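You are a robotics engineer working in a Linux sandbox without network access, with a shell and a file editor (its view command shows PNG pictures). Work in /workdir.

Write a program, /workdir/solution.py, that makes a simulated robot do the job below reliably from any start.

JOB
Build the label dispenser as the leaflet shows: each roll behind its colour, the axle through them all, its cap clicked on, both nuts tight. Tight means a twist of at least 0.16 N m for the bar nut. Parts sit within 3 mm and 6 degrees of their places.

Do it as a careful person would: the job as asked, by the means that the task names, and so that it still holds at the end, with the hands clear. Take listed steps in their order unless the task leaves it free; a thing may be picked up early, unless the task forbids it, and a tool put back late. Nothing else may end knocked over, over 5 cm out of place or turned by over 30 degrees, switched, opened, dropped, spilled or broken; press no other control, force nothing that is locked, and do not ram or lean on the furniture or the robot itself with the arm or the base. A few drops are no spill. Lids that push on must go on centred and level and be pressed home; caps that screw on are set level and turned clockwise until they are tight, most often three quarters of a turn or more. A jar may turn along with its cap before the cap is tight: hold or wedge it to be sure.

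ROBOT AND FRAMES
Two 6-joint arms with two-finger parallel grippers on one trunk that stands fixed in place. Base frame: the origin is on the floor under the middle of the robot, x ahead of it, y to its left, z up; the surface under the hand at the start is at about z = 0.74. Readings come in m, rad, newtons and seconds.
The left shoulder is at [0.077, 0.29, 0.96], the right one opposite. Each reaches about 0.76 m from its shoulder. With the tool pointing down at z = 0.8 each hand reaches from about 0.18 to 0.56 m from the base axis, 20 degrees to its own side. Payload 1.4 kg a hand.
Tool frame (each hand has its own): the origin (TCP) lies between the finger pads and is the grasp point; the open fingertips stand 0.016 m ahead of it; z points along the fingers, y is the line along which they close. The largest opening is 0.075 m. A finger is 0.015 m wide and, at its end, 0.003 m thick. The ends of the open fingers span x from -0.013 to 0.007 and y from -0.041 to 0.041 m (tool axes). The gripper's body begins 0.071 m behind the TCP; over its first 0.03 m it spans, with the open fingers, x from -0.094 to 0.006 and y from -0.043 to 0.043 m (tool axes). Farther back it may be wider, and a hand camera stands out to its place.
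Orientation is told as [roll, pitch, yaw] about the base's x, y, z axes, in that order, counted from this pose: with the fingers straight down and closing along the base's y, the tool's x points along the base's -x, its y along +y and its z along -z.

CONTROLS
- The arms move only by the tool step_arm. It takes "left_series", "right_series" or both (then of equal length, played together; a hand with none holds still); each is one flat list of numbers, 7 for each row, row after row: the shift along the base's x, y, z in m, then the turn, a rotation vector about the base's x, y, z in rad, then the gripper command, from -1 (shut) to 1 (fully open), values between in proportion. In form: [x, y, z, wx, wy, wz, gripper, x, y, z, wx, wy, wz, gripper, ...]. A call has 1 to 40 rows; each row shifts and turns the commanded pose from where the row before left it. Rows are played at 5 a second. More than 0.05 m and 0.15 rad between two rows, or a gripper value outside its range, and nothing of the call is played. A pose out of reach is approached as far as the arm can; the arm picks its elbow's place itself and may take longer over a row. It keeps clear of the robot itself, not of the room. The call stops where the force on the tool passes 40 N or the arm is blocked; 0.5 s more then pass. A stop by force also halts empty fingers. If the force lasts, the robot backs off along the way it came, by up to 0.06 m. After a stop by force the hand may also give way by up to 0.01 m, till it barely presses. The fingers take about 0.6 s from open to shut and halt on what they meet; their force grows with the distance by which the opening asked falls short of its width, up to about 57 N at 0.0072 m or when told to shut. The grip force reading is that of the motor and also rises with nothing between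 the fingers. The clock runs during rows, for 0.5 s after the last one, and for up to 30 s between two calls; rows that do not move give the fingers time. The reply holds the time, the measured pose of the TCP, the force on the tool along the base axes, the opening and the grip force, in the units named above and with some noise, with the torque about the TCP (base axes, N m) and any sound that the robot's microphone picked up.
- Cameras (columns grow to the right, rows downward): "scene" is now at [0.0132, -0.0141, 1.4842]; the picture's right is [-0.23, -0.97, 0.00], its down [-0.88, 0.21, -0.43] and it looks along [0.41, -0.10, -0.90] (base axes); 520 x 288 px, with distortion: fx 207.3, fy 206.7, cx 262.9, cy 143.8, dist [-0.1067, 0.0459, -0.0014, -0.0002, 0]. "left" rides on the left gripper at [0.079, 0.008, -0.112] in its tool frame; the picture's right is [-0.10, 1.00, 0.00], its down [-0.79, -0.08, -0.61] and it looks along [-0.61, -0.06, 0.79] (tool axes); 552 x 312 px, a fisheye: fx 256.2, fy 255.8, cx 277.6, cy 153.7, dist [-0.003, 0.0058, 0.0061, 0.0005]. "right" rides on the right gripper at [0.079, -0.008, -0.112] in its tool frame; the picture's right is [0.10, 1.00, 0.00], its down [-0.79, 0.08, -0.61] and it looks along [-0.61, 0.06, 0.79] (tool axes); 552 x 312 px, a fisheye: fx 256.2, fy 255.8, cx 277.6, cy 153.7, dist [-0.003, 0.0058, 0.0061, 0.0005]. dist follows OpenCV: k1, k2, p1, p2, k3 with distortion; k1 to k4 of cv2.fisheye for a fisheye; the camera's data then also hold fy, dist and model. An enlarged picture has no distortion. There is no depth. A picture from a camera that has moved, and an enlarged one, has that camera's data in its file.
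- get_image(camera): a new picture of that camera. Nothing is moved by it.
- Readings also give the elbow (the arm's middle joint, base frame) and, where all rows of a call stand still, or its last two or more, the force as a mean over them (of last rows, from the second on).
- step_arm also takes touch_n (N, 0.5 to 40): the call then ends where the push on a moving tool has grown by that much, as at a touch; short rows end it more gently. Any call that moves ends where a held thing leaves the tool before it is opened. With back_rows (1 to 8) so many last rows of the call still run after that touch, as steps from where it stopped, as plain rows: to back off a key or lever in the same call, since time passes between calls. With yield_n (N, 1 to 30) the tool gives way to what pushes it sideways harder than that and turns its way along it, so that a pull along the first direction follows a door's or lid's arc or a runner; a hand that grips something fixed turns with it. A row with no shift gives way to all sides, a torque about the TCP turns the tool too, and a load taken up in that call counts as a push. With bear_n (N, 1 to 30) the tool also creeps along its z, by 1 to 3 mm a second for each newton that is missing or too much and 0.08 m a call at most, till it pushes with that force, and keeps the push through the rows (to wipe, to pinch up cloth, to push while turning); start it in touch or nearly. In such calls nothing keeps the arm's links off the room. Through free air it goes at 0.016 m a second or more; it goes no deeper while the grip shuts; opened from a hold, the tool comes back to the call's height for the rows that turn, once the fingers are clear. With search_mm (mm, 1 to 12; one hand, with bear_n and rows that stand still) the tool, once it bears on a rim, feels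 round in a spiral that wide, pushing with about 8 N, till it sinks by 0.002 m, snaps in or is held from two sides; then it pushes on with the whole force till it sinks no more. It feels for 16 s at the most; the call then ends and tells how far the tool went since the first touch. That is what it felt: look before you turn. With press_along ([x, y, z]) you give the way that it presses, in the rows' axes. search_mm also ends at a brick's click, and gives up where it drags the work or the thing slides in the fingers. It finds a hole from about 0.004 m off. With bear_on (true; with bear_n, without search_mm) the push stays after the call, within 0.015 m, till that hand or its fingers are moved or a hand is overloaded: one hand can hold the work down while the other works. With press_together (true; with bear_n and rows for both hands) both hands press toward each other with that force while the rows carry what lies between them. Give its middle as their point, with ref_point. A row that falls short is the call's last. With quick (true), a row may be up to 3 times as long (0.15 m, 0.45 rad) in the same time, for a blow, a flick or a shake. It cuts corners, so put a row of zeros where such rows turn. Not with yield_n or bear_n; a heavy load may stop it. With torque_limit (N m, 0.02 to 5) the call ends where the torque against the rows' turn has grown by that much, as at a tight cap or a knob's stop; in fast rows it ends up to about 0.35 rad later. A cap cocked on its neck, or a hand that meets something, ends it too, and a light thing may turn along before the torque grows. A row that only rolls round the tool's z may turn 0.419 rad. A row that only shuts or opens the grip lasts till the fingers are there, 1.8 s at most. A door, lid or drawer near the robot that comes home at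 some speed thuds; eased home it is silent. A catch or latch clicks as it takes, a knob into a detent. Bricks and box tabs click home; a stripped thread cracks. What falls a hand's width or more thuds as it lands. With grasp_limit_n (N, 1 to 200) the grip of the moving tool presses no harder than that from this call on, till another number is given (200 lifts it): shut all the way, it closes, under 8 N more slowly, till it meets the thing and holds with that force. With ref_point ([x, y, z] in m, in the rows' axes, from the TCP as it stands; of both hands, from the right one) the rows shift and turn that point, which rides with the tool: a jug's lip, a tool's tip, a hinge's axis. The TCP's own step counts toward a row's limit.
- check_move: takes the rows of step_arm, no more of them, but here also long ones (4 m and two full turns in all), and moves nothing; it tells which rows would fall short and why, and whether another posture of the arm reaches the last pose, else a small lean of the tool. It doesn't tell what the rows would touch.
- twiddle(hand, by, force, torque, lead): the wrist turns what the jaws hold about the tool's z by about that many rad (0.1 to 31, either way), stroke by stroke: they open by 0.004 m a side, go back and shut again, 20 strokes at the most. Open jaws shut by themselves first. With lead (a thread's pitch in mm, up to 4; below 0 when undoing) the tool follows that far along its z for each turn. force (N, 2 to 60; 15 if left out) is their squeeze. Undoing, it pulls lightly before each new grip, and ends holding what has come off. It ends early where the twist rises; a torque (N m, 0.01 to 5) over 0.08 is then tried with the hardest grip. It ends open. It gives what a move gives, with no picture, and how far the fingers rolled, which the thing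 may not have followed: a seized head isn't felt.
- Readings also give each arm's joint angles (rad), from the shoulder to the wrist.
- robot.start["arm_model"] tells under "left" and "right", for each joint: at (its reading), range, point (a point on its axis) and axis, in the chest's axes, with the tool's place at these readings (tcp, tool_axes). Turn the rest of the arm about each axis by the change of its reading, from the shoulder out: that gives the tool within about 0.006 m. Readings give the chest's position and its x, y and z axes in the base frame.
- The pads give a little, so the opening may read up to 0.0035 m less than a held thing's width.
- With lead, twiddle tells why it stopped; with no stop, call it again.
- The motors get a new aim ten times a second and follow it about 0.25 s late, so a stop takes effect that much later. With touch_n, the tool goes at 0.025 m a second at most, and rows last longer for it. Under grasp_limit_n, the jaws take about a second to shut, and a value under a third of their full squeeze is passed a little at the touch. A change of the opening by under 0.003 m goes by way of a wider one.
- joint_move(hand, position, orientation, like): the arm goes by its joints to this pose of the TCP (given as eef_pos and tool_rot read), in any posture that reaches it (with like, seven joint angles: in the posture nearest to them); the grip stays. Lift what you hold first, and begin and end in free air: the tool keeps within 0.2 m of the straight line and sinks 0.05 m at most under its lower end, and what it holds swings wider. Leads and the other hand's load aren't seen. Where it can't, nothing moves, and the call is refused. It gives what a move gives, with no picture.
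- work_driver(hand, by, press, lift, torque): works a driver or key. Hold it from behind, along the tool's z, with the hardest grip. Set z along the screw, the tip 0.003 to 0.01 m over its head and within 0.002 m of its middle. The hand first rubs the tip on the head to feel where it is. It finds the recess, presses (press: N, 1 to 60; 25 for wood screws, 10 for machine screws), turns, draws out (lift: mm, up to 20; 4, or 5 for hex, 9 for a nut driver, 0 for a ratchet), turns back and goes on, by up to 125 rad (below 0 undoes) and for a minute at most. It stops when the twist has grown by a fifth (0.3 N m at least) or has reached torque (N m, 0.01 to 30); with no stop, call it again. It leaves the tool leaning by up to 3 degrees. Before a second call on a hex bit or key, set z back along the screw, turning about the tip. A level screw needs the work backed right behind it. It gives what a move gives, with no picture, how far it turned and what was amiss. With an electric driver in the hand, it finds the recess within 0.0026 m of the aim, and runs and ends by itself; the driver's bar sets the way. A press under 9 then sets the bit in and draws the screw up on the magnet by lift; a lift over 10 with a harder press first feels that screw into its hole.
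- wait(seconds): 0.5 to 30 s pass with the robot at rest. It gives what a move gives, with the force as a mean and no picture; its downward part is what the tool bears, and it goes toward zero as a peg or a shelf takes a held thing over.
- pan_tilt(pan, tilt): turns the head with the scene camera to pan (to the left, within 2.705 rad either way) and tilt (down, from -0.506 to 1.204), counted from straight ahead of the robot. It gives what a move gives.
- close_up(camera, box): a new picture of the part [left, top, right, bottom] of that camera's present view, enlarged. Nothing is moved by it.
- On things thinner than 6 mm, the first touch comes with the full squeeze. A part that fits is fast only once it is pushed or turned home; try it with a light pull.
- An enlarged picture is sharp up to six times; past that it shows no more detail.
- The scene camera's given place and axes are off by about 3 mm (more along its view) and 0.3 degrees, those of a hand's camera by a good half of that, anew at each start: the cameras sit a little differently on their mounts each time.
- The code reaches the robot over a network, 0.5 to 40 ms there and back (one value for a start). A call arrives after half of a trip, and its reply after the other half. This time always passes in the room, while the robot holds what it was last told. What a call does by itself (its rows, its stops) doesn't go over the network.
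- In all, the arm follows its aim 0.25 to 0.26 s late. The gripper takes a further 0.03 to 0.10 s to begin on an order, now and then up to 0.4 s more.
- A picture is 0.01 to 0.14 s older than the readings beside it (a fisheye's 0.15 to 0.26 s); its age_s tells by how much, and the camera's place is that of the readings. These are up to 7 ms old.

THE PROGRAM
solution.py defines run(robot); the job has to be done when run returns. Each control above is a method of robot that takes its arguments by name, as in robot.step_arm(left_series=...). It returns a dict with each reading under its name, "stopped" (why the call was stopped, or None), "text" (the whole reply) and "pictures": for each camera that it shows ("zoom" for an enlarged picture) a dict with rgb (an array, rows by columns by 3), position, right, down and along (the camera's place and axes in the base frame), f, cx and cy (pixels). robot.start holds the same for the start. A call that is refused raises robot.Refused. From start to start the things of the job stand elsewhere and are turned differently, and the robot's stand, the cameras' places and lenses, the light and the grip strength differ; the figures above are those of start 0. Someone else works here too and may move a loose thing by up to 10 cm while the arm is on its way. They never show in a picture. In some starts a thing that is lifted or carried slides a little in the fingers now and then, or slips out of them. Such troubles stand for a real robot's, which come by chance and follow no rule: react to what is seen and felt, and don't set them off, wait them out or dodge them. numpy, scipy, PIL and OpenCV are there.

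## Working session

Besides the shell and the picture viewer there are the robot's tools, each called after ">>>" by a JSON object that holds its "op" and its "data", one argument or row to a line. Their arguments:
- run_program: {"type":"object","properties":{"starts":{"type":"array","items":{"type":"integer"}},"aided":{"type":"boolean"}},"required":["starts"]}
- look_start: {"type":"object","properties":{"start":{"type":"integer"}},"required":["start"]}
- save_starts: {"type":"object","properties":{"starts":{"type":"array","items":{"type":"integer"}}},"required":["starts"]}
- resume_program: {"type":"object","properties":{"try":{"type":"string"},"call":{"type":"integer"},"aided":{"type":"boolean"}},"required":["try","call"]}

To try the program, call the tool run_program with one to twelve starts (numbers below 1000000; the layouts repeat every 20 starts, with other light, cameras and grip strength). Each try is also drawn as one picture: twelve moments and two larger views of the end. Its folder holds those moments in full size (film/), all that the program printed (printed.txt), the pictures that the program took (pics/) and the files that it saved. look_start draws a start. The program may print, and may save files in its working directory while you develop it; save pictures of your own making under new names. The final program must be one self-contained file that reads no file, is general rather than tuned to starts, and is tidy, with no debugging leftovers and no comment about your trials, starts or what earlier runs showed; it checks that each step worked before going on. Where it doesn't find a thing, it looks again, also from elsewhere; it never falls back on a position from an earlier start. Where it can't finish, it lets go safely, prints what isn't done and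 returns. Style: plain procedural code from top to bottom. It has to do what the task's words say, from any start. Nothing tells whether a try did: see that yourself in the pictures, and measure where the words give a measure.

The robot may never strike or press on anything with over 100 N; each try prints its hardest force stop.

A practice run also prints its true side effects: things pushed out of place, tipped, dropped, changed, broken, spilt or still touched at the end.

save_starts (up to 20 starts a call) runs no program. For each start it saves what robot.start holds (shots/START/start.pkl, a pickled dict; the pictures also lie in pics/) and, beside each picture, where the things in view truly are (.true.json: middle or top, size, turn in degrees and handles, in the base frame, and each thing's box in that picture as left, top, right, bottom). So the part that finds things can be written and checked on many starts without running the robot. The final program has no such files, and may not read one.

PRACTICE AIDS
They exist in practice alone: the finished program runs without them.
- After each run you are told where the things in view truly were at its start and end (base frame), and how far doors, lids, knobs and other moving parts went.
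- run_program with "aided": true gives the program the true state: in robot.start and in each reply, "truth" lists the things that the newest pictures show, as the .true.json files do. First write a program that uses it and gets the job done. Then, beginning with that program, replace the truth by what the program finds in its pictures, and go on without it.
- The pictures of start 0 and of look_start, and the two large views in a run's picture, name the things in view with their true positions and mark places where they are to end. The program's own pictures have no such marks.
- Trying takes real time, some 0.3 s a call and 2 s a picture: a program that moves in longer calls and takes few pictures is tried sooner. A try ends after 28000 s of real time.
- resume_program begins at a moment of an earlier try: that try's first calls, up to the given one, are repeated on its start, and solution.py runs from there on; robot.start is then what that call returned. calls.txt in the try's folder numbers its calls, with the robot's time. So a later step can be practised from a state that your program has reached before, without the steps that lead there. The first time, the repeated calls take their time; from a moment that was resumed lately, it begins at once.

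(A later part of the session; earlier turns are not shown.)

```bash
cd /workdir && cat src/j_assembly.py src/k_job.py src/g_planning.py
```

```text
# ---------------------------------------------------------------- the steps of the leaflet

BAR_TOP = WASHER_HEIGHT + BAR_HEIGHT
BAR_SEAT = pose((STUD_X, 0, BAR_TOP - BAR_HEIGHT / 2))
STUDS = {"left": pose((STUD_X, STUD_Y, BAR_TOP)), "right": pose((STUD_X, -STUD_Y, BAR_TOP))}
SLOTS = [pose((0, index * SLOT_PITCH, AXLE_HEIGHT)) for index in range(3, -4, -1)]
CRADLES = [shifted(slot, -SLOT_PITCH / 2 * Y) for slot in SLOTS[:-1]]
AXLE_PLAY = 0.001
AXLE_SEAT = shifted(SLOTS[-1], (AXLE_HALF - KNOB_LENGTH - PLATE_HALF - AXLE_PLAY / 2) * Y)
CAP_SEAT = shifted(AXLE_SEAT, (AXLE_HALF - 0.002) * Y) @ ALONG_Y
FIRST_FEED = 0.135   # how far the axle is fed in before the hand moves to its knob
NUT_START = 0.0065   # height over the bar at which a nut rests on the stud's thread
NUT_GRIP_FORCE, NUT_TORQUE = 42, 0.2


def free(seats):
    """The seats that no part takes up."""
    places = [where(name, "base")[:3, 3] for name in PARTS if name not in ("bar", "axle") and not FRAMES[name]["lost"]]
    return [seat for seat in seats if np.linalg.norm(np.array(places) - seat[:3, 3], axis=1).min() > 0.012]


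def check_rest(hand, name):
    """Looks where a part has come to rest on the base."""
    view = look(hand, corners_of(name), 0.04)
    fit("base", [view])
    if not refit(name, [view], np.diag([0.001, 0.001, 0.002, 0.02, 0.02, 0.02])):
        FRAMES[name]["lost"] = True
        raise Trouble(f"the {name} is not where it was put")


def leave(hand):
    name = ARMS[hand]["holds"]
    let_go(hand)
    rise(hand)
    check_rest(hand, name)


def fetch(name, seat, relays=(), grips=None, hands=HANDS, onward=0.0):
    """Picks a part up with a grip that suits its seat; tells the hand and the seat as it is to be taken."""
    kind = FRAMES[name]["kind"]
    for _ in range(3):
        if FRAMES[name]["parent"] not in HANDS:
            take(name, plan_route(name, seat, free(relays), grips or GRIPS[kind], hands, onward))
        hand = FRAMES[name]["parent"]
        plan = ARMS[hand]["plan"]
        rise(hand)
        if "relay" not in plan:
            return hand, plan["end"]
        place(hand, plan["end"])
        leave(hand)
    raise Trouble(f"the {name} gets no nearer to its place")


def sits(name, seat, tolerance=0.003):
    """Whether a part rests at a seat, with its axis the right way."""
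    if FRAMES[name]["lost"] or FRAMES[name]["parent"] in HANDS:
        return False
    now, axis = where(name, "base"), 2 if FRAMES[name]["kind"] in ("nut", "cap") else 1
    along = abs(now[:3, axis] @ seat[:3, axis]) > np.cos(np.radians(6))
    return along and np.linalg.norm(now[:3, 3] - seat[:3, 3]) < tolerance


def put_in(name, seat, relays=()):
    """Sets the bar, a plate or a roll in its place."""
    if FRAMES[name]["lost"]:
        find(name, free([seat, *relays]))
    if not sits(name, seat, 0.002):
        hand, end = fetch(name, seat, relays)
        place(hand, end)
        leave(hand)
    if not sits(name, seat, 0.003):
        raise Trouble(f"the {name} does not sit right")
    set_frame(name, "base", seat, [0.0005, 0.001, 0.0005, 0.02, 0.005, 0.01])


def over_stud(hand, yaw, height, grip=GRIPS["nut"][0][1]):
    """The tool pose that holds a nut over the stud of a hand's side."""
    return where("base") @ STUDS[hand] @ pose(height * Z, turn(yaw * Z)) @ grip


def check_nut(name, hand):
    view = look(hand, apply(where("base"), STUDS[hand][:3, 3]), 0.06)
    fit("base", [view])
    if not fit(name, [view]):
        FRAMES[name]["lost"] = True
        raise Trouble(f"the {name} has left its stud")


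def start_nut(name, hand, yaw):
    """Leaves a hand gripping a nut that is on the stud of its side."""
    stud = STUDS[hand]
    relays = [shifted(stud, (y - stud[1, 3]) * Y) for y in (0, 0.04, -0.04, 0.08, -0.08)]
    if FRAMES[name]["lost"]:
        find(name, [shifted(stud, height * Z) for height in (0, NUT_START)] + free(relays))
    if sits(name, shifted(stud, NUT_START / 2 * Z), NUT_START):
        start = where("base") @ stud @ pose(height_over(name, stud) * Z, turn(yaw * Z))
        take(name, {"hand": hand, "grip": GRIPS["nut"][0][1], "width": 0.024, "start": start})
    else:
        fetch(name, shifted(stud, NUT_START * Z), relays, GRIPS["nut"][:1], [hand])
        place(hand, stud @ pose(NUT_START * Z, turn(yaw * Z)))


def screw_on(name, hand):
    """Turns a nut clockwise onto the stud of a hand's side, stroke by stroke, till it is tight."""
    yaws = np.array([yaw for yaw in np.arange(3, -3, -0.13) if reading_for(hand, over_stud(hand, yaw, 0))[2] > 0.2])
    if len(yaws) < 10:
        raise Trouble(f"the {hand} hand cannot turn the {name}")
    start_nut(name, hand, yaws[2])
    stroke, grip, height = yaws[2:], where(hand, name), min(height_over(name, STUDS[hand]), NUT_START)
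    release(hand, "base")
    free_twists = []
    for _ in range(30):
        heights = height + (stroke - stroke[0]) / (2 * np.pi) * NUT_PITCH
        way = [over_stud(hand, yaw, level, grip) for yaw, level in zip(stroke, heights)]
        stopped = follow(hand, way[:-2], torque_limit=NUT_TORQUE, grasp_limit_n=NUT_GRIP_FORCE)
        now = np.argmin([np.linalg.norm(difference(tool, where(hand))[3:]) for tool in way[:-2]])
        if stopped and height < 0.0025:
            follow(hand, way[now:now + 3], settle=3)
        twist = ROBOT["last"][hand + "_moment"][2]
        if not stopped:
            free_twists.append(twist)
        set_opening(hand, 0.036)
        set_frame(name, "base", shifted(STUDS[hand], heights[now] * Z), [0.0003, 0.0003, 0.001, 0.02, 0.02, 0.001])
        check_nut(name, hand)
        height = height_over(name, STUDS[hand])
        log("STROKE", stopped, twist, height, pm(inverse(STUDS[hand]) @ where(name, "base")))
        if stopped and height < 0.0015 and twist - np.median(free_twists or [0.05]) > NUT_TORQUE:
            rise(hand)
            return
        back = [over_stud(hand, yaw, height) for yaw in yaws[yaws >= stroke[now]][::-1]]
        nudge(hand, back[0])
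        follow(hand, back)
        steer(hand, lambda: over_stud(hand, yaws[0], height), lambda: check_nut(name, hand), 0.001, 2)
        set_opening(hand, 0, grasp_limit_n=NUT_GRIP_FORCE)
        stroke, grip = yaws, GRIPS["nut"][0][1]
    raise Trouble(f"the {name} does not get tight")


def check_end(hand, cameras, slide):
    """Finds anew the base's end on a hand's side, and the axle or cap that the hand holds there."""
    name, side = ARMS[hand]["holds"], 1 if hand == "left" else -1
    end = box((BASE_FRONT, BASE_BACK), (side * 0.09, side * BASE_HALF), (0,))
    part = apply(where(name), [(0, -AXLE_HALF, 0), (0, 0, 0)]) if name == "axle" else corners_of(name)
    views = [look(camera, np.vstack([apply(where("base"), end), part])) for camera in cameras]
    for camera, view in zip(cameras, views):
        if camera in HANDS:
            fit("base", [view])
    fit_held(hand, views, slide)


def check_axle(second="scene"):
    check_end("right", ("right", second), 0.5)


def check_cap():
    check_end("left", ("left", "scene"), 1)


def axle_at():
    """How far the axle's middle is to the left of the base's."""
    return where("axle", "base")[1, 3]


def in_line(y):
    """The axle's pose when it lies along the plates' holes with its middle at y."""
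    rotation = where("axle", "base")[:3, :3]
    return pose((0, y, AXLE_HEIGHT), turn(shortest_turn(rotation[:, 1], Y)) @ rotation)


def feed_axle(end):
    """Slides the held axle on to a place, keeping the hand in line so that the axle does not bind."""
    along = where("base")[:3, 1]
    for _ in range(12):
        tr()
        if axle_at() > end - 0.0012:
            return True
        distance = min(end - axle_at(), 0.034)
        nudge("right", tool_for("right", in_line(axle_at())))
        if feel_along("right", along, distance, 0.007, 0.007):
            shift_hand("right", -0.009 * along)
        check_axle()
    return False


def start_axle():
    """Feeds the axle in from the right by its shaft, till it rests in the plates by itself."""
    before = shifted(SLOTS[-1], -(AXLE_HALF + 0.008) * Y)
    seat = fetch("axle", before, hands=["right"], onward=FIRST_FEED + 0.003)[1]
    travel("right", tool_for("right", seat))
    travel("left", viewpoint("left", apply(where("base"), (0, -0.15, AXLE_HEIGHT)), 0.33, -0.5, 0.5))
    observe_base("left")
    check_end("right", ("right", "left"), 3)
    move("right", tool_for("right", shifted(seat, -0.008 * Y), 0.004), 0.02)
    steer("right", lambda: tool_for("right", seat), lambda: check_axle("left"), 0.001)
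    travel("left", PARK["left"])
    if not feed_axle(before[1, 3] + FIRST_FEED):
        raise Trouble("the axle does not slide through")
    let_go("right")
    rise("right")


def is_threaded():
    """Whether the axle's tip is in the plates."""
    x, y, z = apply(where("axle", "base"), AXLE_HALF * Y)
    return not FRAMES["axle"]["lost"] and np.hypot(x, z - AXLE_HEIGHT) < 0.008 and y > SLOTS[-1][1, 3] - 0.004


def push_axle_home():
    """Takes the axle through all plates and rolls; the right hand stays on its knob."""
    if FRAMES["axle"]["lost"]:
        find("axle", [pose((0, y, AXLE_HEIGHT)) for y in np.arange(-0.13, 0.005, 0.01)])
    if not is_threaded():
        start_axle()
    set_frame("axle", "base", pose((0, axle_at(), AXLE_HEIGHT)), [0.001, 0.002, 0.001, 0.01, 0, 0.01])
    now = where("axle", "base")
    plan = plan_route("axle", now, (), GRIPS["knob"], ["right"], max(AXLE_SEAT[1, 3] - now[1, 3], 0.001))
    take("axle", {**plan, "start": where("base") @ plan["end"]})
    check_axle()
    if not feed_axle(AXLE_SEAT[1, 3] + AXLE_PLAY / 2):
        raise Trouble("the axle does not slide home")


def press_cap(distance):
    """Moves the cap onto the axle's tip, then presses with both hands till it clicks; tells whether it did."""
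    along = where("base")[:3, 1]
    ROBOT["heard"], presses = "", 0
    feel_along("left", -along, distance, 0.003, 0.003)
    while "snap" not in ROBOT["heard"] and presses < 8:
        shift_hand("right", 0.001 * along)
        shift_hand("left", -0.0015 * along)
        presses += 1
    if presses:
        shift_hand("left", 0.00075 * presses * along)
        shift_hand("right", -0.001 * presses * along)
        shift_hand("left", 0.00075 * presses * along)
    return "snap" in ROBOT["heard"] and "pop" not in ROBOT["heard"]


def click_cap():
    """Clicks the cap onto the axle's tip while the right hand holds the knob, then centres the axle."""
    if FRAMES["cap"]["lost"]:
        find("cap", [CAP_SEAT])
    if not ARMS["right"]["holds"]:
        push_axle_home()
    before = shifted(fetch("cap", CAP_SEAT, hands=["left"])[1], 0.022 * Y)
    travel("left", tool_for("left", before))
    check_end("left", ("left", "scene"), 3)
    move("left", tool_for("left", shifted(before, 0.006 * Y), 0.004), 0.02)
    steer("left", lambda: tool_for("left", before), check_cap, 0.001)
    if not press_cap(0.025):
        raise Trouble("the cap does not click on")
    leave("left")
    tr()
    for _ in range(3):
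        miss = CAP_SEAT[1, 3] - where("cap", "base")[1, 3]
        if abs(miss) > 0.0008:
            shift_hand("right", np.clip(miss, -0.003, 0.003) * where("base")[:3, 1])
            check_rest("left", "cap")
    let_go("right")
    rise("right")
    check_rest("left", "cap")
    if "pop" in ROBOT["heard"] or not sits("cap", CAP_SEAT, 0.004):
        FRAMES["cap"]["lost"] = True
        raise Trouble("the cap has not stayed on")


# ---------------------------------------------------------------- the whole job

def withdraw():
    """After trouble: frees the hands from the dispenser and lifts them, with any loose part that they hold."""
    along = where("base")[:3, 1]
    for hand, arm in ARMS.items():
        if arm["holds"] == "cap" and np.linalg.norm(where("cap", "base")[:3, 3] - CAP_SEAT[:3, 3]) < 0.022:
            shift_hand(hand, 0.025 * along, 0.005)
        elif arm["holds"] == "axle" and is_threaded() and axle_at() > SLOTS[-1][1, 3] - 0.01:
            let_go(hand)
        elif arm["holds"] == "axle" and is_threaded():
            shift_hand(hand, (SLOTS[-1][1, 3] - AXLE_HALF - 0.015 - axle_at()) * along, 0.005)
        elif not arm["holds"] and arm["opening"] == 0:
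            set_opening(hand, arm["gap"] + 0.012)
        rise(hand)


def put_back():
    """Sets down whatever a hand holds, where it was picked up."""
    for hand, arm in ARMS.items():
        if arm["holds"]:
            travel(hand, arm["picked"])
            feel_along(hand, -Z, where(hand)[2, 3] - arm["picked"][2, 3] + 0.005, step=0.006)
            let_go(hand)
            rise(hand)


def persist(step, *details):
    """Does a step; after trouble it withdraws and tries again, every second time with a new grip."""
    for tries_left in range(5, -1, -1):
        try:
            if tries_left < 5:
                withdraw()
            if tries_left in (1, 3):
                put_back()
            return step(*details)
        except (Trouble, ROBOT["robot"].Refused) as trouble:
            if not tries_left:
                raise
            print(f"Trying again: {trouble}.")


def nearest_first(names):
    """Sorts like parts by their distance from the base."""
    return sorted(names, key=lambda name: np.linalg.norm(where(name, "base")[:3, 3]))


def steps():
    """The leaflet's steps in their order: what each is called, its function and its details."""
    plates = zip(nearest_first(END_PLATES) + nearest_first(DIVIDERS), [SLOTS[k] for k in (6, 0, 5, 4, 3, 2, 1)])
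    stands = [where(name, "base") for name in ROLLS if not FRAMES[name]["lost"]]
    return ([("guide bar", put_in, "bar", BAR_SEAT)]
            + [(hand + " nut", screw_on, name, hand) for name, hand in zip(nearest_first(NUTS), HANDS)]
            + [(name, put_in, name, slot, SLOTS) for name, slot in plates]
            + [(name, put_in, name, CRADLES[ROLLS.index(name)], stands + CRADLES) for name in nearest_first(ROLLS)]
            + [("axle", push_axle_home), ("cap", click_cap)])


def stand_down():
    withdraw()
    put_back()
    park()


def run(robot):
    set_up(robot)
    to_do = [("the whole job",)]
    try:
        survey()
        to_do = steps()
        while to_do:
            persist(*to_do[0][1:])
            to_do.pop(0)
    except (Trouble, robot.Refused) as trouble:
        print(f"Giving up: {trouble}.")
    try:
        stand_down()
    except (Trouble, robot.Refused) as trouble:
        print(f"The hands are not parked: {trouble}.")
    print("Not done: " + ", ".join(step[0] for step in to_do) + "." if to_do else "The dispenser is built.")


# ---------------------------------------------------------------- choosing grips

TRAVEL_HEIGHT = 0.075   # of the lowest carried point, over the base's top
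CLEARANCE = 0.016       # by which the fingers open wider than a part
PARK = {"left": pose((0.25, 0.48, 0.97), downward()), "right": pose((0.25, -0.48, 0.97), downward())}
OTHER = {"left": "right", "right": "left"}


def tip_at(point, rotation):
    """The tool pose that has the middle of the fingertips at a point."""
    return pose(point - rotation @ (FINGER_TIP * Z), rotation)


SYMMETRIES = {"bar": spins(Z, 2), "plate": spins(Z, 2), "nut": spins(Z, 24), "cap": spins(Z, 24),
              "axle": spins(Y, 24), "roll": spins(Y, 24)}

# Turns of a part that the closing fingers bring about or put right by themselves.
LEEWAY = {"bar": [pose(rotation=turn(angle * Y)) for angle in (-0.2, -0.1, 0, 0.1, 0.2)]}

# Ways to grip: the cost, the tool's pose in the part's axes and the width between the fingers.
GRIPS = {
    "bar": [(10 * abs(y), tip_at((0, y, 0.005 * abs(pitch) - 0.003), downward(np.pi / 2, pitch)), 0.016)
            for y in (0, -0.03, 0.03) for pitch in (0, -0.3, 0.3, -0.6, 0.5)],
    "plate": [(0, pose((0, 0, 0.016), downward(0, pitch)), 2 * PLATE_HALF) for pitch in np.arange(-4, 3) * 0.2],
    "roll": [(abs(pitch + 0.3), side @ tip_at((0, -0.0065 - 0.018 * pitch, -0.009), downward(np.pi / 2, pitch)),
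              2 * ROLL_RADIUS) for side in spins(Z, 2) for pitch in (-0.15, -0.3, -0.45, -0.6)],
    "nut": [(0, tip_at((0, 0, 0.0064), downward(0, pitch)), 0.024) for pitch in (0, -0.25, -0.5)],
    "cap": [(0, tip_at((-0.006 * pitch, 0, 0.005 * abs(pitch) - 0.007), downward(0, pitch)), 0.024)
            for pitch in (0, -0.4, -0.75, 0.6)],
    "axle": [(0.2 * (yaw < 0), pose((0, y, 0.007), downward(yaw, pitch)), 0.01)
             for y, yaw in ((-0.042, np.pi / 2), (-0.028, -np.pi / 2)) for pitch in (-0.7, -0.5, -0.3, 0, 0.25)],
    "knob": [(0, tip_at((0, KNOB_LENGTH / 2 - AXLE_HALF - 0.001, -0.005), downward(yaw, pitch)), 0.024)
             for yaw, pitch in ((np.pi / 2, -0.75), (-np.pi / 2, -0.2), (-np.pi / 2, 0), (-np.pi / 2, 0.3))]}


def hand_solids(hand, tool, opening):
    """Kind and pose of the fingers, body and camera of a hand, with the margin that each needs."""
    fingers = [(f"finger {side}", tool @ pose(side * opening / 2 * Y), 0.001) for side in (-1, 1)]
    return fingers + [("hand", tool, 0.008), ("camera", tool @ FRAMES[hand + " camera"]["local"], 0.008)]


def collides(hand, tool, opening, name):
    """Whether a hand would touch the table or anything but the named part, at a pose or just over it."""
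    base = where("base")
    table, things = base[2, 3] - BASE_HEIGHT, obstacles(name) + [(kind, base @ at) for kind, at in ROBOT["stands"]]
    if name and FRAMES[name]["parent"] not in HANDS:
        table = min(table, corners_of(name)[:, 2].min())
    for lift in (0, 0.015, 0.035):
        for kind, place, margin in hand_solids(hand, shifted(tool, lift * Z), opening):
            points = apply(place, SHAPES[kind]["points"])
            if points[:, 2].min() < table + (0.023 if kind in ("hand", "camera") else margin):
                return True
            for other_kind, other_place in things:
                relative = inverse(other_place) @ place
                if pokes(kind, other_kind, relative, margin) or pokes(other_kind, kind, inverse(relative), margin):
                    return True
    return False


def room_for(hand, goals):
    """The least room that a joint has left, at some poses and over the first."""
    room = np.inf
    for goal in (*goals, shifted(goals[0], 0.1 * Z)):
        room = min(room, reading_for(hand, goal)[2]) if room > 0 else room
    return room


def easiest(hand, options, is_free):
    """Of (cost, tool poses, choice), the cost and choice of one that is cheap, free and well within reach."""
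    best = np.inf, None
    for cost, goals, choice in sorted(options, key=lambda option: option[0]):
        if cost >= best[0]:
            break
        room = room_for(hand, goals)
        cost += 3 * max(0.45 - room, 0)
        if room > 0.1 and cost < best[0] and all(map(is_free, goals)):
            best = cost, choice
    return best


def hold_at(hand, name, places, grip, opening, like, onward=0.0):
    """The cost and the best of the equivalent poses of a part, for a grip of a hand."""
    options, push = [], onward * where("base")[:3, 1]
    for place, symmetry in itertools.product(places, SYMMETRIES[FRAMES[name]["kind"]]):
        tool = place @ symmetry @ grip
        tilt = angle_between(tool[:3, 2], -Z)
        if tilt < 1.2:
            swing = np.linalg.norm(difference(tool, like)[3:])
            tools = [tool, shifted(tool, push)] if onward else [tool]
            options.append((tilt ** 2 + 0.2 * swing, tools, place @ symmetry))
    return easiest(hand, options, lambda tool: not collides(hand, tool, opening, name))


def plan_carry(name, start, end, grips, hands=HANDS, onward=0.0):
    """The best way for one hand to take a part from one pose to another, and onward along the slots."""
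    best = {"cost": np.inf}
    starts = [start @ leeway for leeway in LEEWAY.get(FRAMES[name]["kind"], [pose()])]
    for hand, (cost, grip, width) in itertools.product(hands, grips):
        more, first = hold_at(hand, name, starts, grip, width + CLEARANCE / 2, PARK[hand])
        if cost + more < best["cost"]:
            rest, last = hold_at(hand, name, [end], grip, width, first @ grip, onward)
            if cost + more + rest < best["cost"]:
                best = {"cost": cost + more + rest, "hand": hand, "grip": grip, "width": width,
                        "start": first, "end": inverse(where("base")) @ last}
    return best


def plan_route(name, seat, relays, grips, hands, onward):
    """The best way to a seat of the base, or to a relay where the part can be gripped anew."""
    base = where("base")
    best = plan_carry(name, where(name), base @ seat, grips, hands, onward)
    least = best["cost"]
    for relay in relays:
        if least < 2.5:
            break
        rest = plan_carry(name, base @ relay, base @ seat, grips, hands, onward)["cost"]
        if rest + 1 < least:
            first = plan_carry(name, where(name), base @ relay, GRIPS[FRAMES[name]["kind"]])
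            if first["cost"] + rest + 1 < least:
                best, least = {**first, "relay": True}, first["cost"] + rest + 1
    if least == np.inf:
        raise Trouble(f"no hand can take the {name} to its place")
    return best
```

```bash
cd /workdir && cat src/a_geometry.py src/b_shapes.py src/e_motion.py
```

```text
"""Builds the label dispenser: guide bar, nuts, end plates, dividers, rolls, axle and cap.

The arms' own readings are a few millimetres and degrees off, so every step is guided by pictures.
One Kalman filter holds the errors of the arms and cameras and the poses of all parts; it is fed by
fitting the parts' outlines to the edges in enlarged pictures.
"""
import itertools

import cv2
import numpy as np
from scipy.spatial import ConvexHull

HANDS = ("left", "right")
X, Y, Z = np.eye(3)
TOOL_DOWN = np.diag([-1.0, 1.0, -1.0])
MAX_OPENING = 0.075
ARM_STIFFNESS = 1500   # N/m, in a soft posture

ROBOT = {}    # the robot, its newest readings and the cameras' lenses
ARMS = {}     # for each hand: kinematic model, read pose, opening, what it holds
FRAMES = {}   # parts, fingers and cameras, each posed on a parent frame
BELIEF = {}   # the filter's state vector and covariance


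class Trouble(Exception):
    """A step did not work."""


# ---------------------------------------------------------------- rigid motions

def turn(vector):
    """Rotation matrix of a rotation vector."""
    return cv2.Rodrigues(np.asarray(vector, float))[0]


def turn_vector(rotation):
    """Rotation vector of a rotation matrix."""
    sine = (rotation - rotation.T)[[2, 0, 1], [1, 2, 0]] / 2
    if np.linalg.norm(sine) < 1e-3 and np.trace(rotation) > 0:
        return sine
    return cv2.Rodrigues(np.ascontiguousarray(rotation))[0].ravel()


def pose(position=(0, 0, 0), rotation=np.eye(3)):
    matrix = np.eye(4)
    matrix[:3, :3] = rotation
    matrix[:3, 3] = position
    return matrix


def inverse(matrix):
    return pose(-matrix[:3, :3].T @ matrix[:3, 3], matrix[:3, :3].T)


def apply(matrix, points):
    return np.asarray(points, float) @ matrix[:3, :3].T + matrix[:3, 3]


def shifted(matrix, shift):
    return pose(shift) @ matrix


def turned_about(point, vector):
    """The motion that turns everything about an axis through a point."""
    rotation = turn(vector)
    return pose(point - rotation @ point, rotation)


def difference(goal, start):
    """Shift and rotation vector that lead from one pose to another."""
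    return np.r_[goal[:3, 3] - start[:3, 3], turn_vector(goal[:3, :3] @ start[:3, :3].T)]


def unit(vector):
    return vector / np.linalg.norm(vector, axis=-1, keepdims=True)


def angle_between(first, second):
    return np.arctan2(np.linalg.norm(np.cross(first, second)), first @ second)


def shortest_turn(start, end):
    """Rotation vector that takes one direction to another."""
    axis = np.cross(start, end)
    return axis / max(np.linalg.norm(axis), 1e-9) * angle_between(start, end)


def spins(axis, count):
    return [pose(rotation=turn(2 * np.pi * index / count * axis)) for index in range(count)]


def downward(yaw=0.0, pitch=0.0, roll=0.0):
    """Tool orientation: straight down, then tilted, then turned about the vertical."""
    return turn(yaw * Z) @ turn(pitch * Y) @ turn(roll * X) @ TOOL_DOWN


def twists(axes, points):
    """Columns of velocity at the origin and spin, for turns about axes through points."""
    return np.vstack([np.cross(points, axes).T, axes.T])


# ---------------------------------------------------------------- the kit and the hands (metres)

BASE_HEIGHT = 0.022
BASE_FRONT, BASE_BACK, BASE_HALF = -0.068, 0.040, 0.145
SLOT_PITCH, SLOT_DEPTH = 0.034, 0.014
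STUD_X, STUD_Y, STUD_HEIGHT, WASHER_HEIGHT = -0.052, 0.128, 0.0226, 0.0016
BAR_HEIGHT = 0.012
PLATE_RADIUS, PLATE_FOOT, PLATE_HALF, PLATE_HOLE = 0.028, 0.044, 0.0025, 0.0063
AXLE_HEIGHT = PLATE_FOOT - SLOT_DEPTH
AXLE_HALF, KNOB_LENGTH = 0.121, 0.020
ROLL_RADIUS, ROLL_HALF = 0.027, 0.012
NUT_HEIGHT, NUT_BOSS, NUT_PITCH = 0.017, 0.005, 0.001
CAP_HALF = 0.010
FINGER_TIP = 0.0156
ALONG_Y = pose(rotation=turn(-np.pi / 2 * X))


def polyline(corners, step=0.003, closed=False):
    """Edge samples, each a point and a direction, along straight lines."""
    corners = np.array(corners, float)
    ends = np.roll(corners, -1, axis=0) if closed else corners[1:]
    samples = []
    for start, end in zip(corners, ends):
        count = max(1, round(np.linalg.norm(end - start) / step))
        along = (np.arange(count)[:, None] + 0.5) / count
        samples.append(np.hstack([start + along * (end - start), np.tile(unit(end - start), (count, 1))]))
    return np.vstack(samples)


def ring(radius, centre, count=32):
    """Edge samples on a circle about the z axis."""
    angles = np.linspace(0, 2 * np.pi, count, endpoint=False)
    outward = np.c_[np.cos(angles), np.sin(angles), 0 * angles]
    return np.hstack([np.array(centre) + radius * outward, np.cross(Z, outward)])


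def placed(matrix, edges):
    return np.hstack([apply(matrix, edges[:, :3]), edges[:, 3:] @ matrix[:3, :3].T])


def rectangle(xs, ys, z):
    return [(xs[0], ys[0], z), (xs[1], ys[0], z), (xs[1], ys[1], z), (xs[0], ys[1], z)]


def box(xs, ys, zs):
    return np.array(list(itertools.product(xs, ys, zs)), float)


def turned_body(profile, count=24):
    """Corners of a body of revolution about z, given as (radius, height) pairs."""
    return np.vstack([ring(radius, (0, 0, height), count)[:, :3] for radius, height in profile])


def shape(edges=(), solids=(), rounds=()):
    """A model: sharp edges, convex solids (as corners) and cylinders (pose, radius, from, to)."""
    planes = [np.unique(ConvexHull(corners).equations.round(7), axis=0) for corners in solids]
    edges = np.vstack([np.zeros((0, 6)), *edges])
    return {"edges": edges, "rounds": list(rounds), "corners": list(solids), "planes": planes,
            "points": np.vstack([edges[:, :3], *solids])}


def base_shape():
    outline = (BASE_FRONT, BASE_BACK), (-BASE_HALF, BASE_HALF)
    edges = [polyline(rectangle(*outline, 0), 0.004, True)]
    solids, rounds = [box(*outline, (-BASE_HEIGHT, 0))], []
    for y in np.arange(-3, 4) * SLOT_PITCH:
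        edges.append(polyline(rectangle((-0.0285, 0.0285), (y - 0.003, y + 0.003), 0), 0.003, True))
    for y, side in itertools.product(np.arange(-2.5, 3) * SLOT_PITCH, (-1, 1)):
        section = [(0.006, 0), (0.0195, 0), (0.0205, 0.011)]
        solids.append(np.array([(side * x, y + half, z) for x, z in section for half in (-0.01, 0.01)]))
    for y in (-STUD_Y, STUD_Y):
        stud = pose((STUD_X, y, 0))
        edges.append(ring(0.008, (STUD_X, y, WASHER_HEIGHT), 16))
        solids.append(apply(stud, turned_body([(0.003, 0), (0.003, STUD_HEIGHT)], 12)))
        rounds.append((stud, 0.003, 0.004, STUD_HEIGHT - 0.002))
    return shape(edges, solids, rounds)


def bar_shape():
    outline, top = ((-0.008, 0.008), (-0.14, 0.14)), BAR_HEIGHT / 2
    edges = [polyline(rectangle(*outline, z), 0.004, True) for z in (-top, top)]
    edges += [polyline([(x, y, -top), (x, y, top)]) for x, y in itertools.product(*outline)]
    edges += [ring(0.0036, (0, y, z), 16) for y in (-STUD_Y, STUD_Y) for z in (-top, top)]
    return shape(edges, [box(*outline, (-top, top))])


def plate_shape():
    """The origin is the middle of the hole; the plate's thickness lies along y."""
    arc = [(PLATE_RADIUS * np.cos(a), PLATE_RADIUS * np.sin(a)) for a in np.linspace(0, np.pi, 11)]
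    outline = arc + [(-PLATE_RADIUS, -PLATE_FOOT), (PLATE_RADIUS, -PLATE_FOOT)]
    faces = [np.array([(x, y, z) for x, z in outline]) for y in (-PLATE_HALF, PLATE_HALF)]
    edges = [polyline(face, 0.0025, True) for face in faces]
    edges += [polyline([faces[0][k], faces[1][k]], 0.001) for k in (-2, -1)]
    edges += [placed(ALONG_Y, ring(PLATE_HOLE, (0, 0, y), 20)) for y in (-PLATE_HALF, PLATE_HALF)]
    return shape(edges, [np.vstack(faces)])


def roll_shape():
    edges = [placed(ALONG_Y, ring(radius, (0, 0, y), count))
             for y in (-ROLL_HALF, ROLL_HALF) for radius, count in ((ROLL_RADIUS, 64), (0.012, 20))]
    body = turned_body([(ROLL_RADIUS, -ROLL_HALF), (ROLL_RADIUS, ROLL_HALF)])
    return shape(edges, [apply(ALONG_Y, body)], [(ALONG_Y, ROLL_RADIUS, -ROLL_HALF, ROLL_HALF)])


def axle_shape():
    """The tip points along y."""
    neck, cone = KNOB_LENGTH - AXLE_HALF, AXLE_HALF - 0.007
    knob = [(0.012, 0.001 - AXLE_HALF), (0.012, neck)]
    edges = [placed(ALONG_Y, ring(radius, (0, 0, y), 32)) for radius, y in knob]
    edges.append(placed(ALONG_Y, ring(0.002, (0, 0, AXLE_HALF), 12)))
    bodies = [turned_body(knob), turned_body([(0.005, neck), (0.005, cone), (0.002, AXLE_HALF)], 16)]
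    rounds = [(ALONG_Y, 0.012, knob[0][1], neck), (ALONG_Y, 0.005, neck, cone)]
    return shape(edges, [apply(ALONG_Y, body) for body in bodies], rounds)


def nut_shape():
    """The origin is the middle of the underside."""
    head = [(0.0118, NUT_BOSS + 0.0004), (0.0118, NUT_HEIGHT - 0.001), (0.0109, NUT_HEIGHT)]
    boss = [(0.0073, 0), (0.0073, NUT_BOSS)]
    edges = [ring(radius, (0, 0, z), 40) for radius, z in head[:2]]
    edges += [ring(0.0033, (0, 0, NUT_HEIGHT), 32), ring(0.0073, (0, 0, 0), 20)]
    return shape(edges, [turned_body(head), turned_body(boss)], [(pose(), 0.012, head[0][1], head[1][1])])


def cap_shape():
    """The closed end points along z."""
    profile = [(0.012, -CAP_HALF), (0.012, CAP_HALF - 0.002), (0.010, CAP_HALF)]
    edges = [ring(radius, (0, 0, z), 40) for radius, z in profile]
    return shape(edges, [turned_body(profile)], [(pose(), 0.012, -CAP_HALF, CAP_HALF - 0.002)])


def finger_shape(side):
    """One finger in tool axes, with its pad in the plane y = 0."""
    mirror = np.array([1, side, 1])
    tip = box((-0.0057, 0.0058), (0, 0.0029), (FINGER_TIP,)) * mirror
    knee = box((-0.0291, 0.0056), (0, 0.0079), (-0.0105,)) * mirror
    root = box((-0.083, 0.007), (0, 0.0305), (-0.071,)) * mirror
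    edges = [polyline([tip[2], tip[0], knee[0]], 0.001),
             polyline([tip[3], knee[3], 0.7 * knee[3] + 0.3 * root[3]], 0.001)]
    return shape(edges, [np.vstack([tip, knee]), np.vstack([knee, root])])


def hand_shape():
    """The gripper's body and motor in tool axes."""
    motor = apply(pose((-0.044, 0, 0)), turned_body([(0.032, -0.19), (0.032, -0.09)], 12))
    return shape([], [box((-0.094, 0.006), (-0.048, 0.048), (-0.101, -0.071)), motor])


SHAPES = {"base": base_shape(), "bar": bar_shape(), "plate": plate_shape(), "roll": roll_shape(),
          "axle": axle_shape(), "nut": nut_shape(), "cap": cap_shape(), "hand": hand_shape(),
          "finger -1": finger_shape(-1), "finger 1": finger_shape(1), "none": shape(),
          "camera": shape([], [box((-0.016, 0.016), (-0.016, 0.016), (-0.032, -0.002))]),
          "axle stand": shape([], [box((-0.01, 0.01), (y - 0.01, y + 0.01), (-0.019, 0.004)) for y in (-0.066, 0.073)]),
          "plate stand": shape([], [box((-0.038, 0.038), (-0.022, 0.022), (-0.046, -0.031))]),
          "leaflet": shape([], [box((0.205, 0.3), (-0.23, 0.23), (-BASE_HEIGHT, 0.3))])}
OBSTACLES = ("base", "bar", "plate", "roll", "axle", "nut", "cap", "leaflet")




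# ---------------------------------------------------------------- moving the arms

def rows_for(hand, steps):
    grip = 2 * ARMS[hand]["opening"] / MAX_OPENING - 1
    return {hand + "_series": [float(value) for step in steps for value in (*step, grip)]}


def check_hands():
    """Raises if a part has left the fingers."""
    for hand, arm in ARMS.items():
        if arm["holds"] and arm["gap"] < arm["width"] - 0.003:
            name = arm["holds"]
            release(hand, "room")
            FRAMES[name]["lost"] = True
            raise Trouble(f"the {name} slipped out of the {hand} hand")


def play(hand, steps, settle=1, **options):
    """Plays rows of shift and turn; tells whether a limit given in the options ended them."""
    steps = list(steps) + [np.zeros(6)] * settle
    for first in range(0, len(steps), 40):
        reply = ROBOT["robot"].step_arm(**rows_for(hand, steps[first:first + 40]), **options)
        note_readings(reply)
        check_hands()
        if reply["stopped"] and not options:
            raise Trouble(f"the {hand} hand was stopped: {reply['stopped']}")
        if reply["stopped"]:
            return True
    return False


def equal_steps(change, step=0.02):
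    count = int(max(np.linalg.norm(change[:3]) / step, np.linalg.norm(change[3:]) / (4 * step))) + 1
    return [change / count] * count


def shift_hand(hand, shift, step=0.01, **options):
    return play(hand, equal_steps(np.r_[shift, 0, 0, 0], step), **options)


def move(hand, goal, step=0.01, **options):
    """Takes the tool to a true pose on a straight line, turning the way that the joints allow."""
    arm = ARMS[hand]
    reading, angles, room = reading_for(hand, goal)
    if room < 0:
        raise Trouble(f"the {hand} hand does not reach its goal")
    change = difference(reading, arm["read"])
    if np.linalg.norm(change[3:]) < 1.5:
        return play(hand, equal_steps(change, step), **options)
    middle = pose(arm["read"][:3, 3] + change[:3] / 2, chain(hand, (angles + arm["angles"]) / 2)[0][:3, :3])
    halves = difference(middle, arm["read"]), difference(reading, middle)
    return play(hand, equal_steps(halves[0], step) + equal_steps(halves[1], step), **options)


def nudge(hand, goal, step=0.005):
    """Shifts the command by what the tool still lacks of a true pose."""
    play(hand, equal_steps(difference(goal, where(hand)), step))


def follow(hand, goals, **options):
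    """Takes the tool along true poses that lie close together, from the first one, where it is."""
    readings = [reading_for(hand, goal)[0] for goal in goals]
    return play(hand, [difference(after, before) for before, after in itertools.pairwise(readings)], **options)


def set_opening(hand, opening, **options):
    ARMS[hand]["opening"] = min(opening, MAX_OPENING)
    play(hand, [], settle=2, **options)


def grasp(hand, name, width, held):
    """Shuts the fingers on a part of this width, which brings it into a known pose between them."""
    opening = ARMS[hand]["opening"]
    set_opening(hand, 0, grasp_limit_n=200)
    if not width - 0.0035 < ARMS[hand]["gap"] < width + 0.0025:
        set_opening(hand, opening)
        FRAMES[name]["lost"] = True
        raise Trouble(f"the {name} is not between the fingers")
    set_frame(name, hand, held, [0.0007] * 3 + [0.015] * 3)
    ARMS[hand].update(holds=name, width=ARMS[hand]["gap"])


def release(hand, parent):
    name = ARMS[hand]["holds"]
    set_frame(name, parent, where(name, parent), [0.001] * 3 + [0.02] * 3)
    ARMS[hand]["holds"] = None


def let_go(hand, clearance=0.012):
    release(hand, "base")
    set_opening(hand, ARMS[hand]["width"] + clearance)
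```

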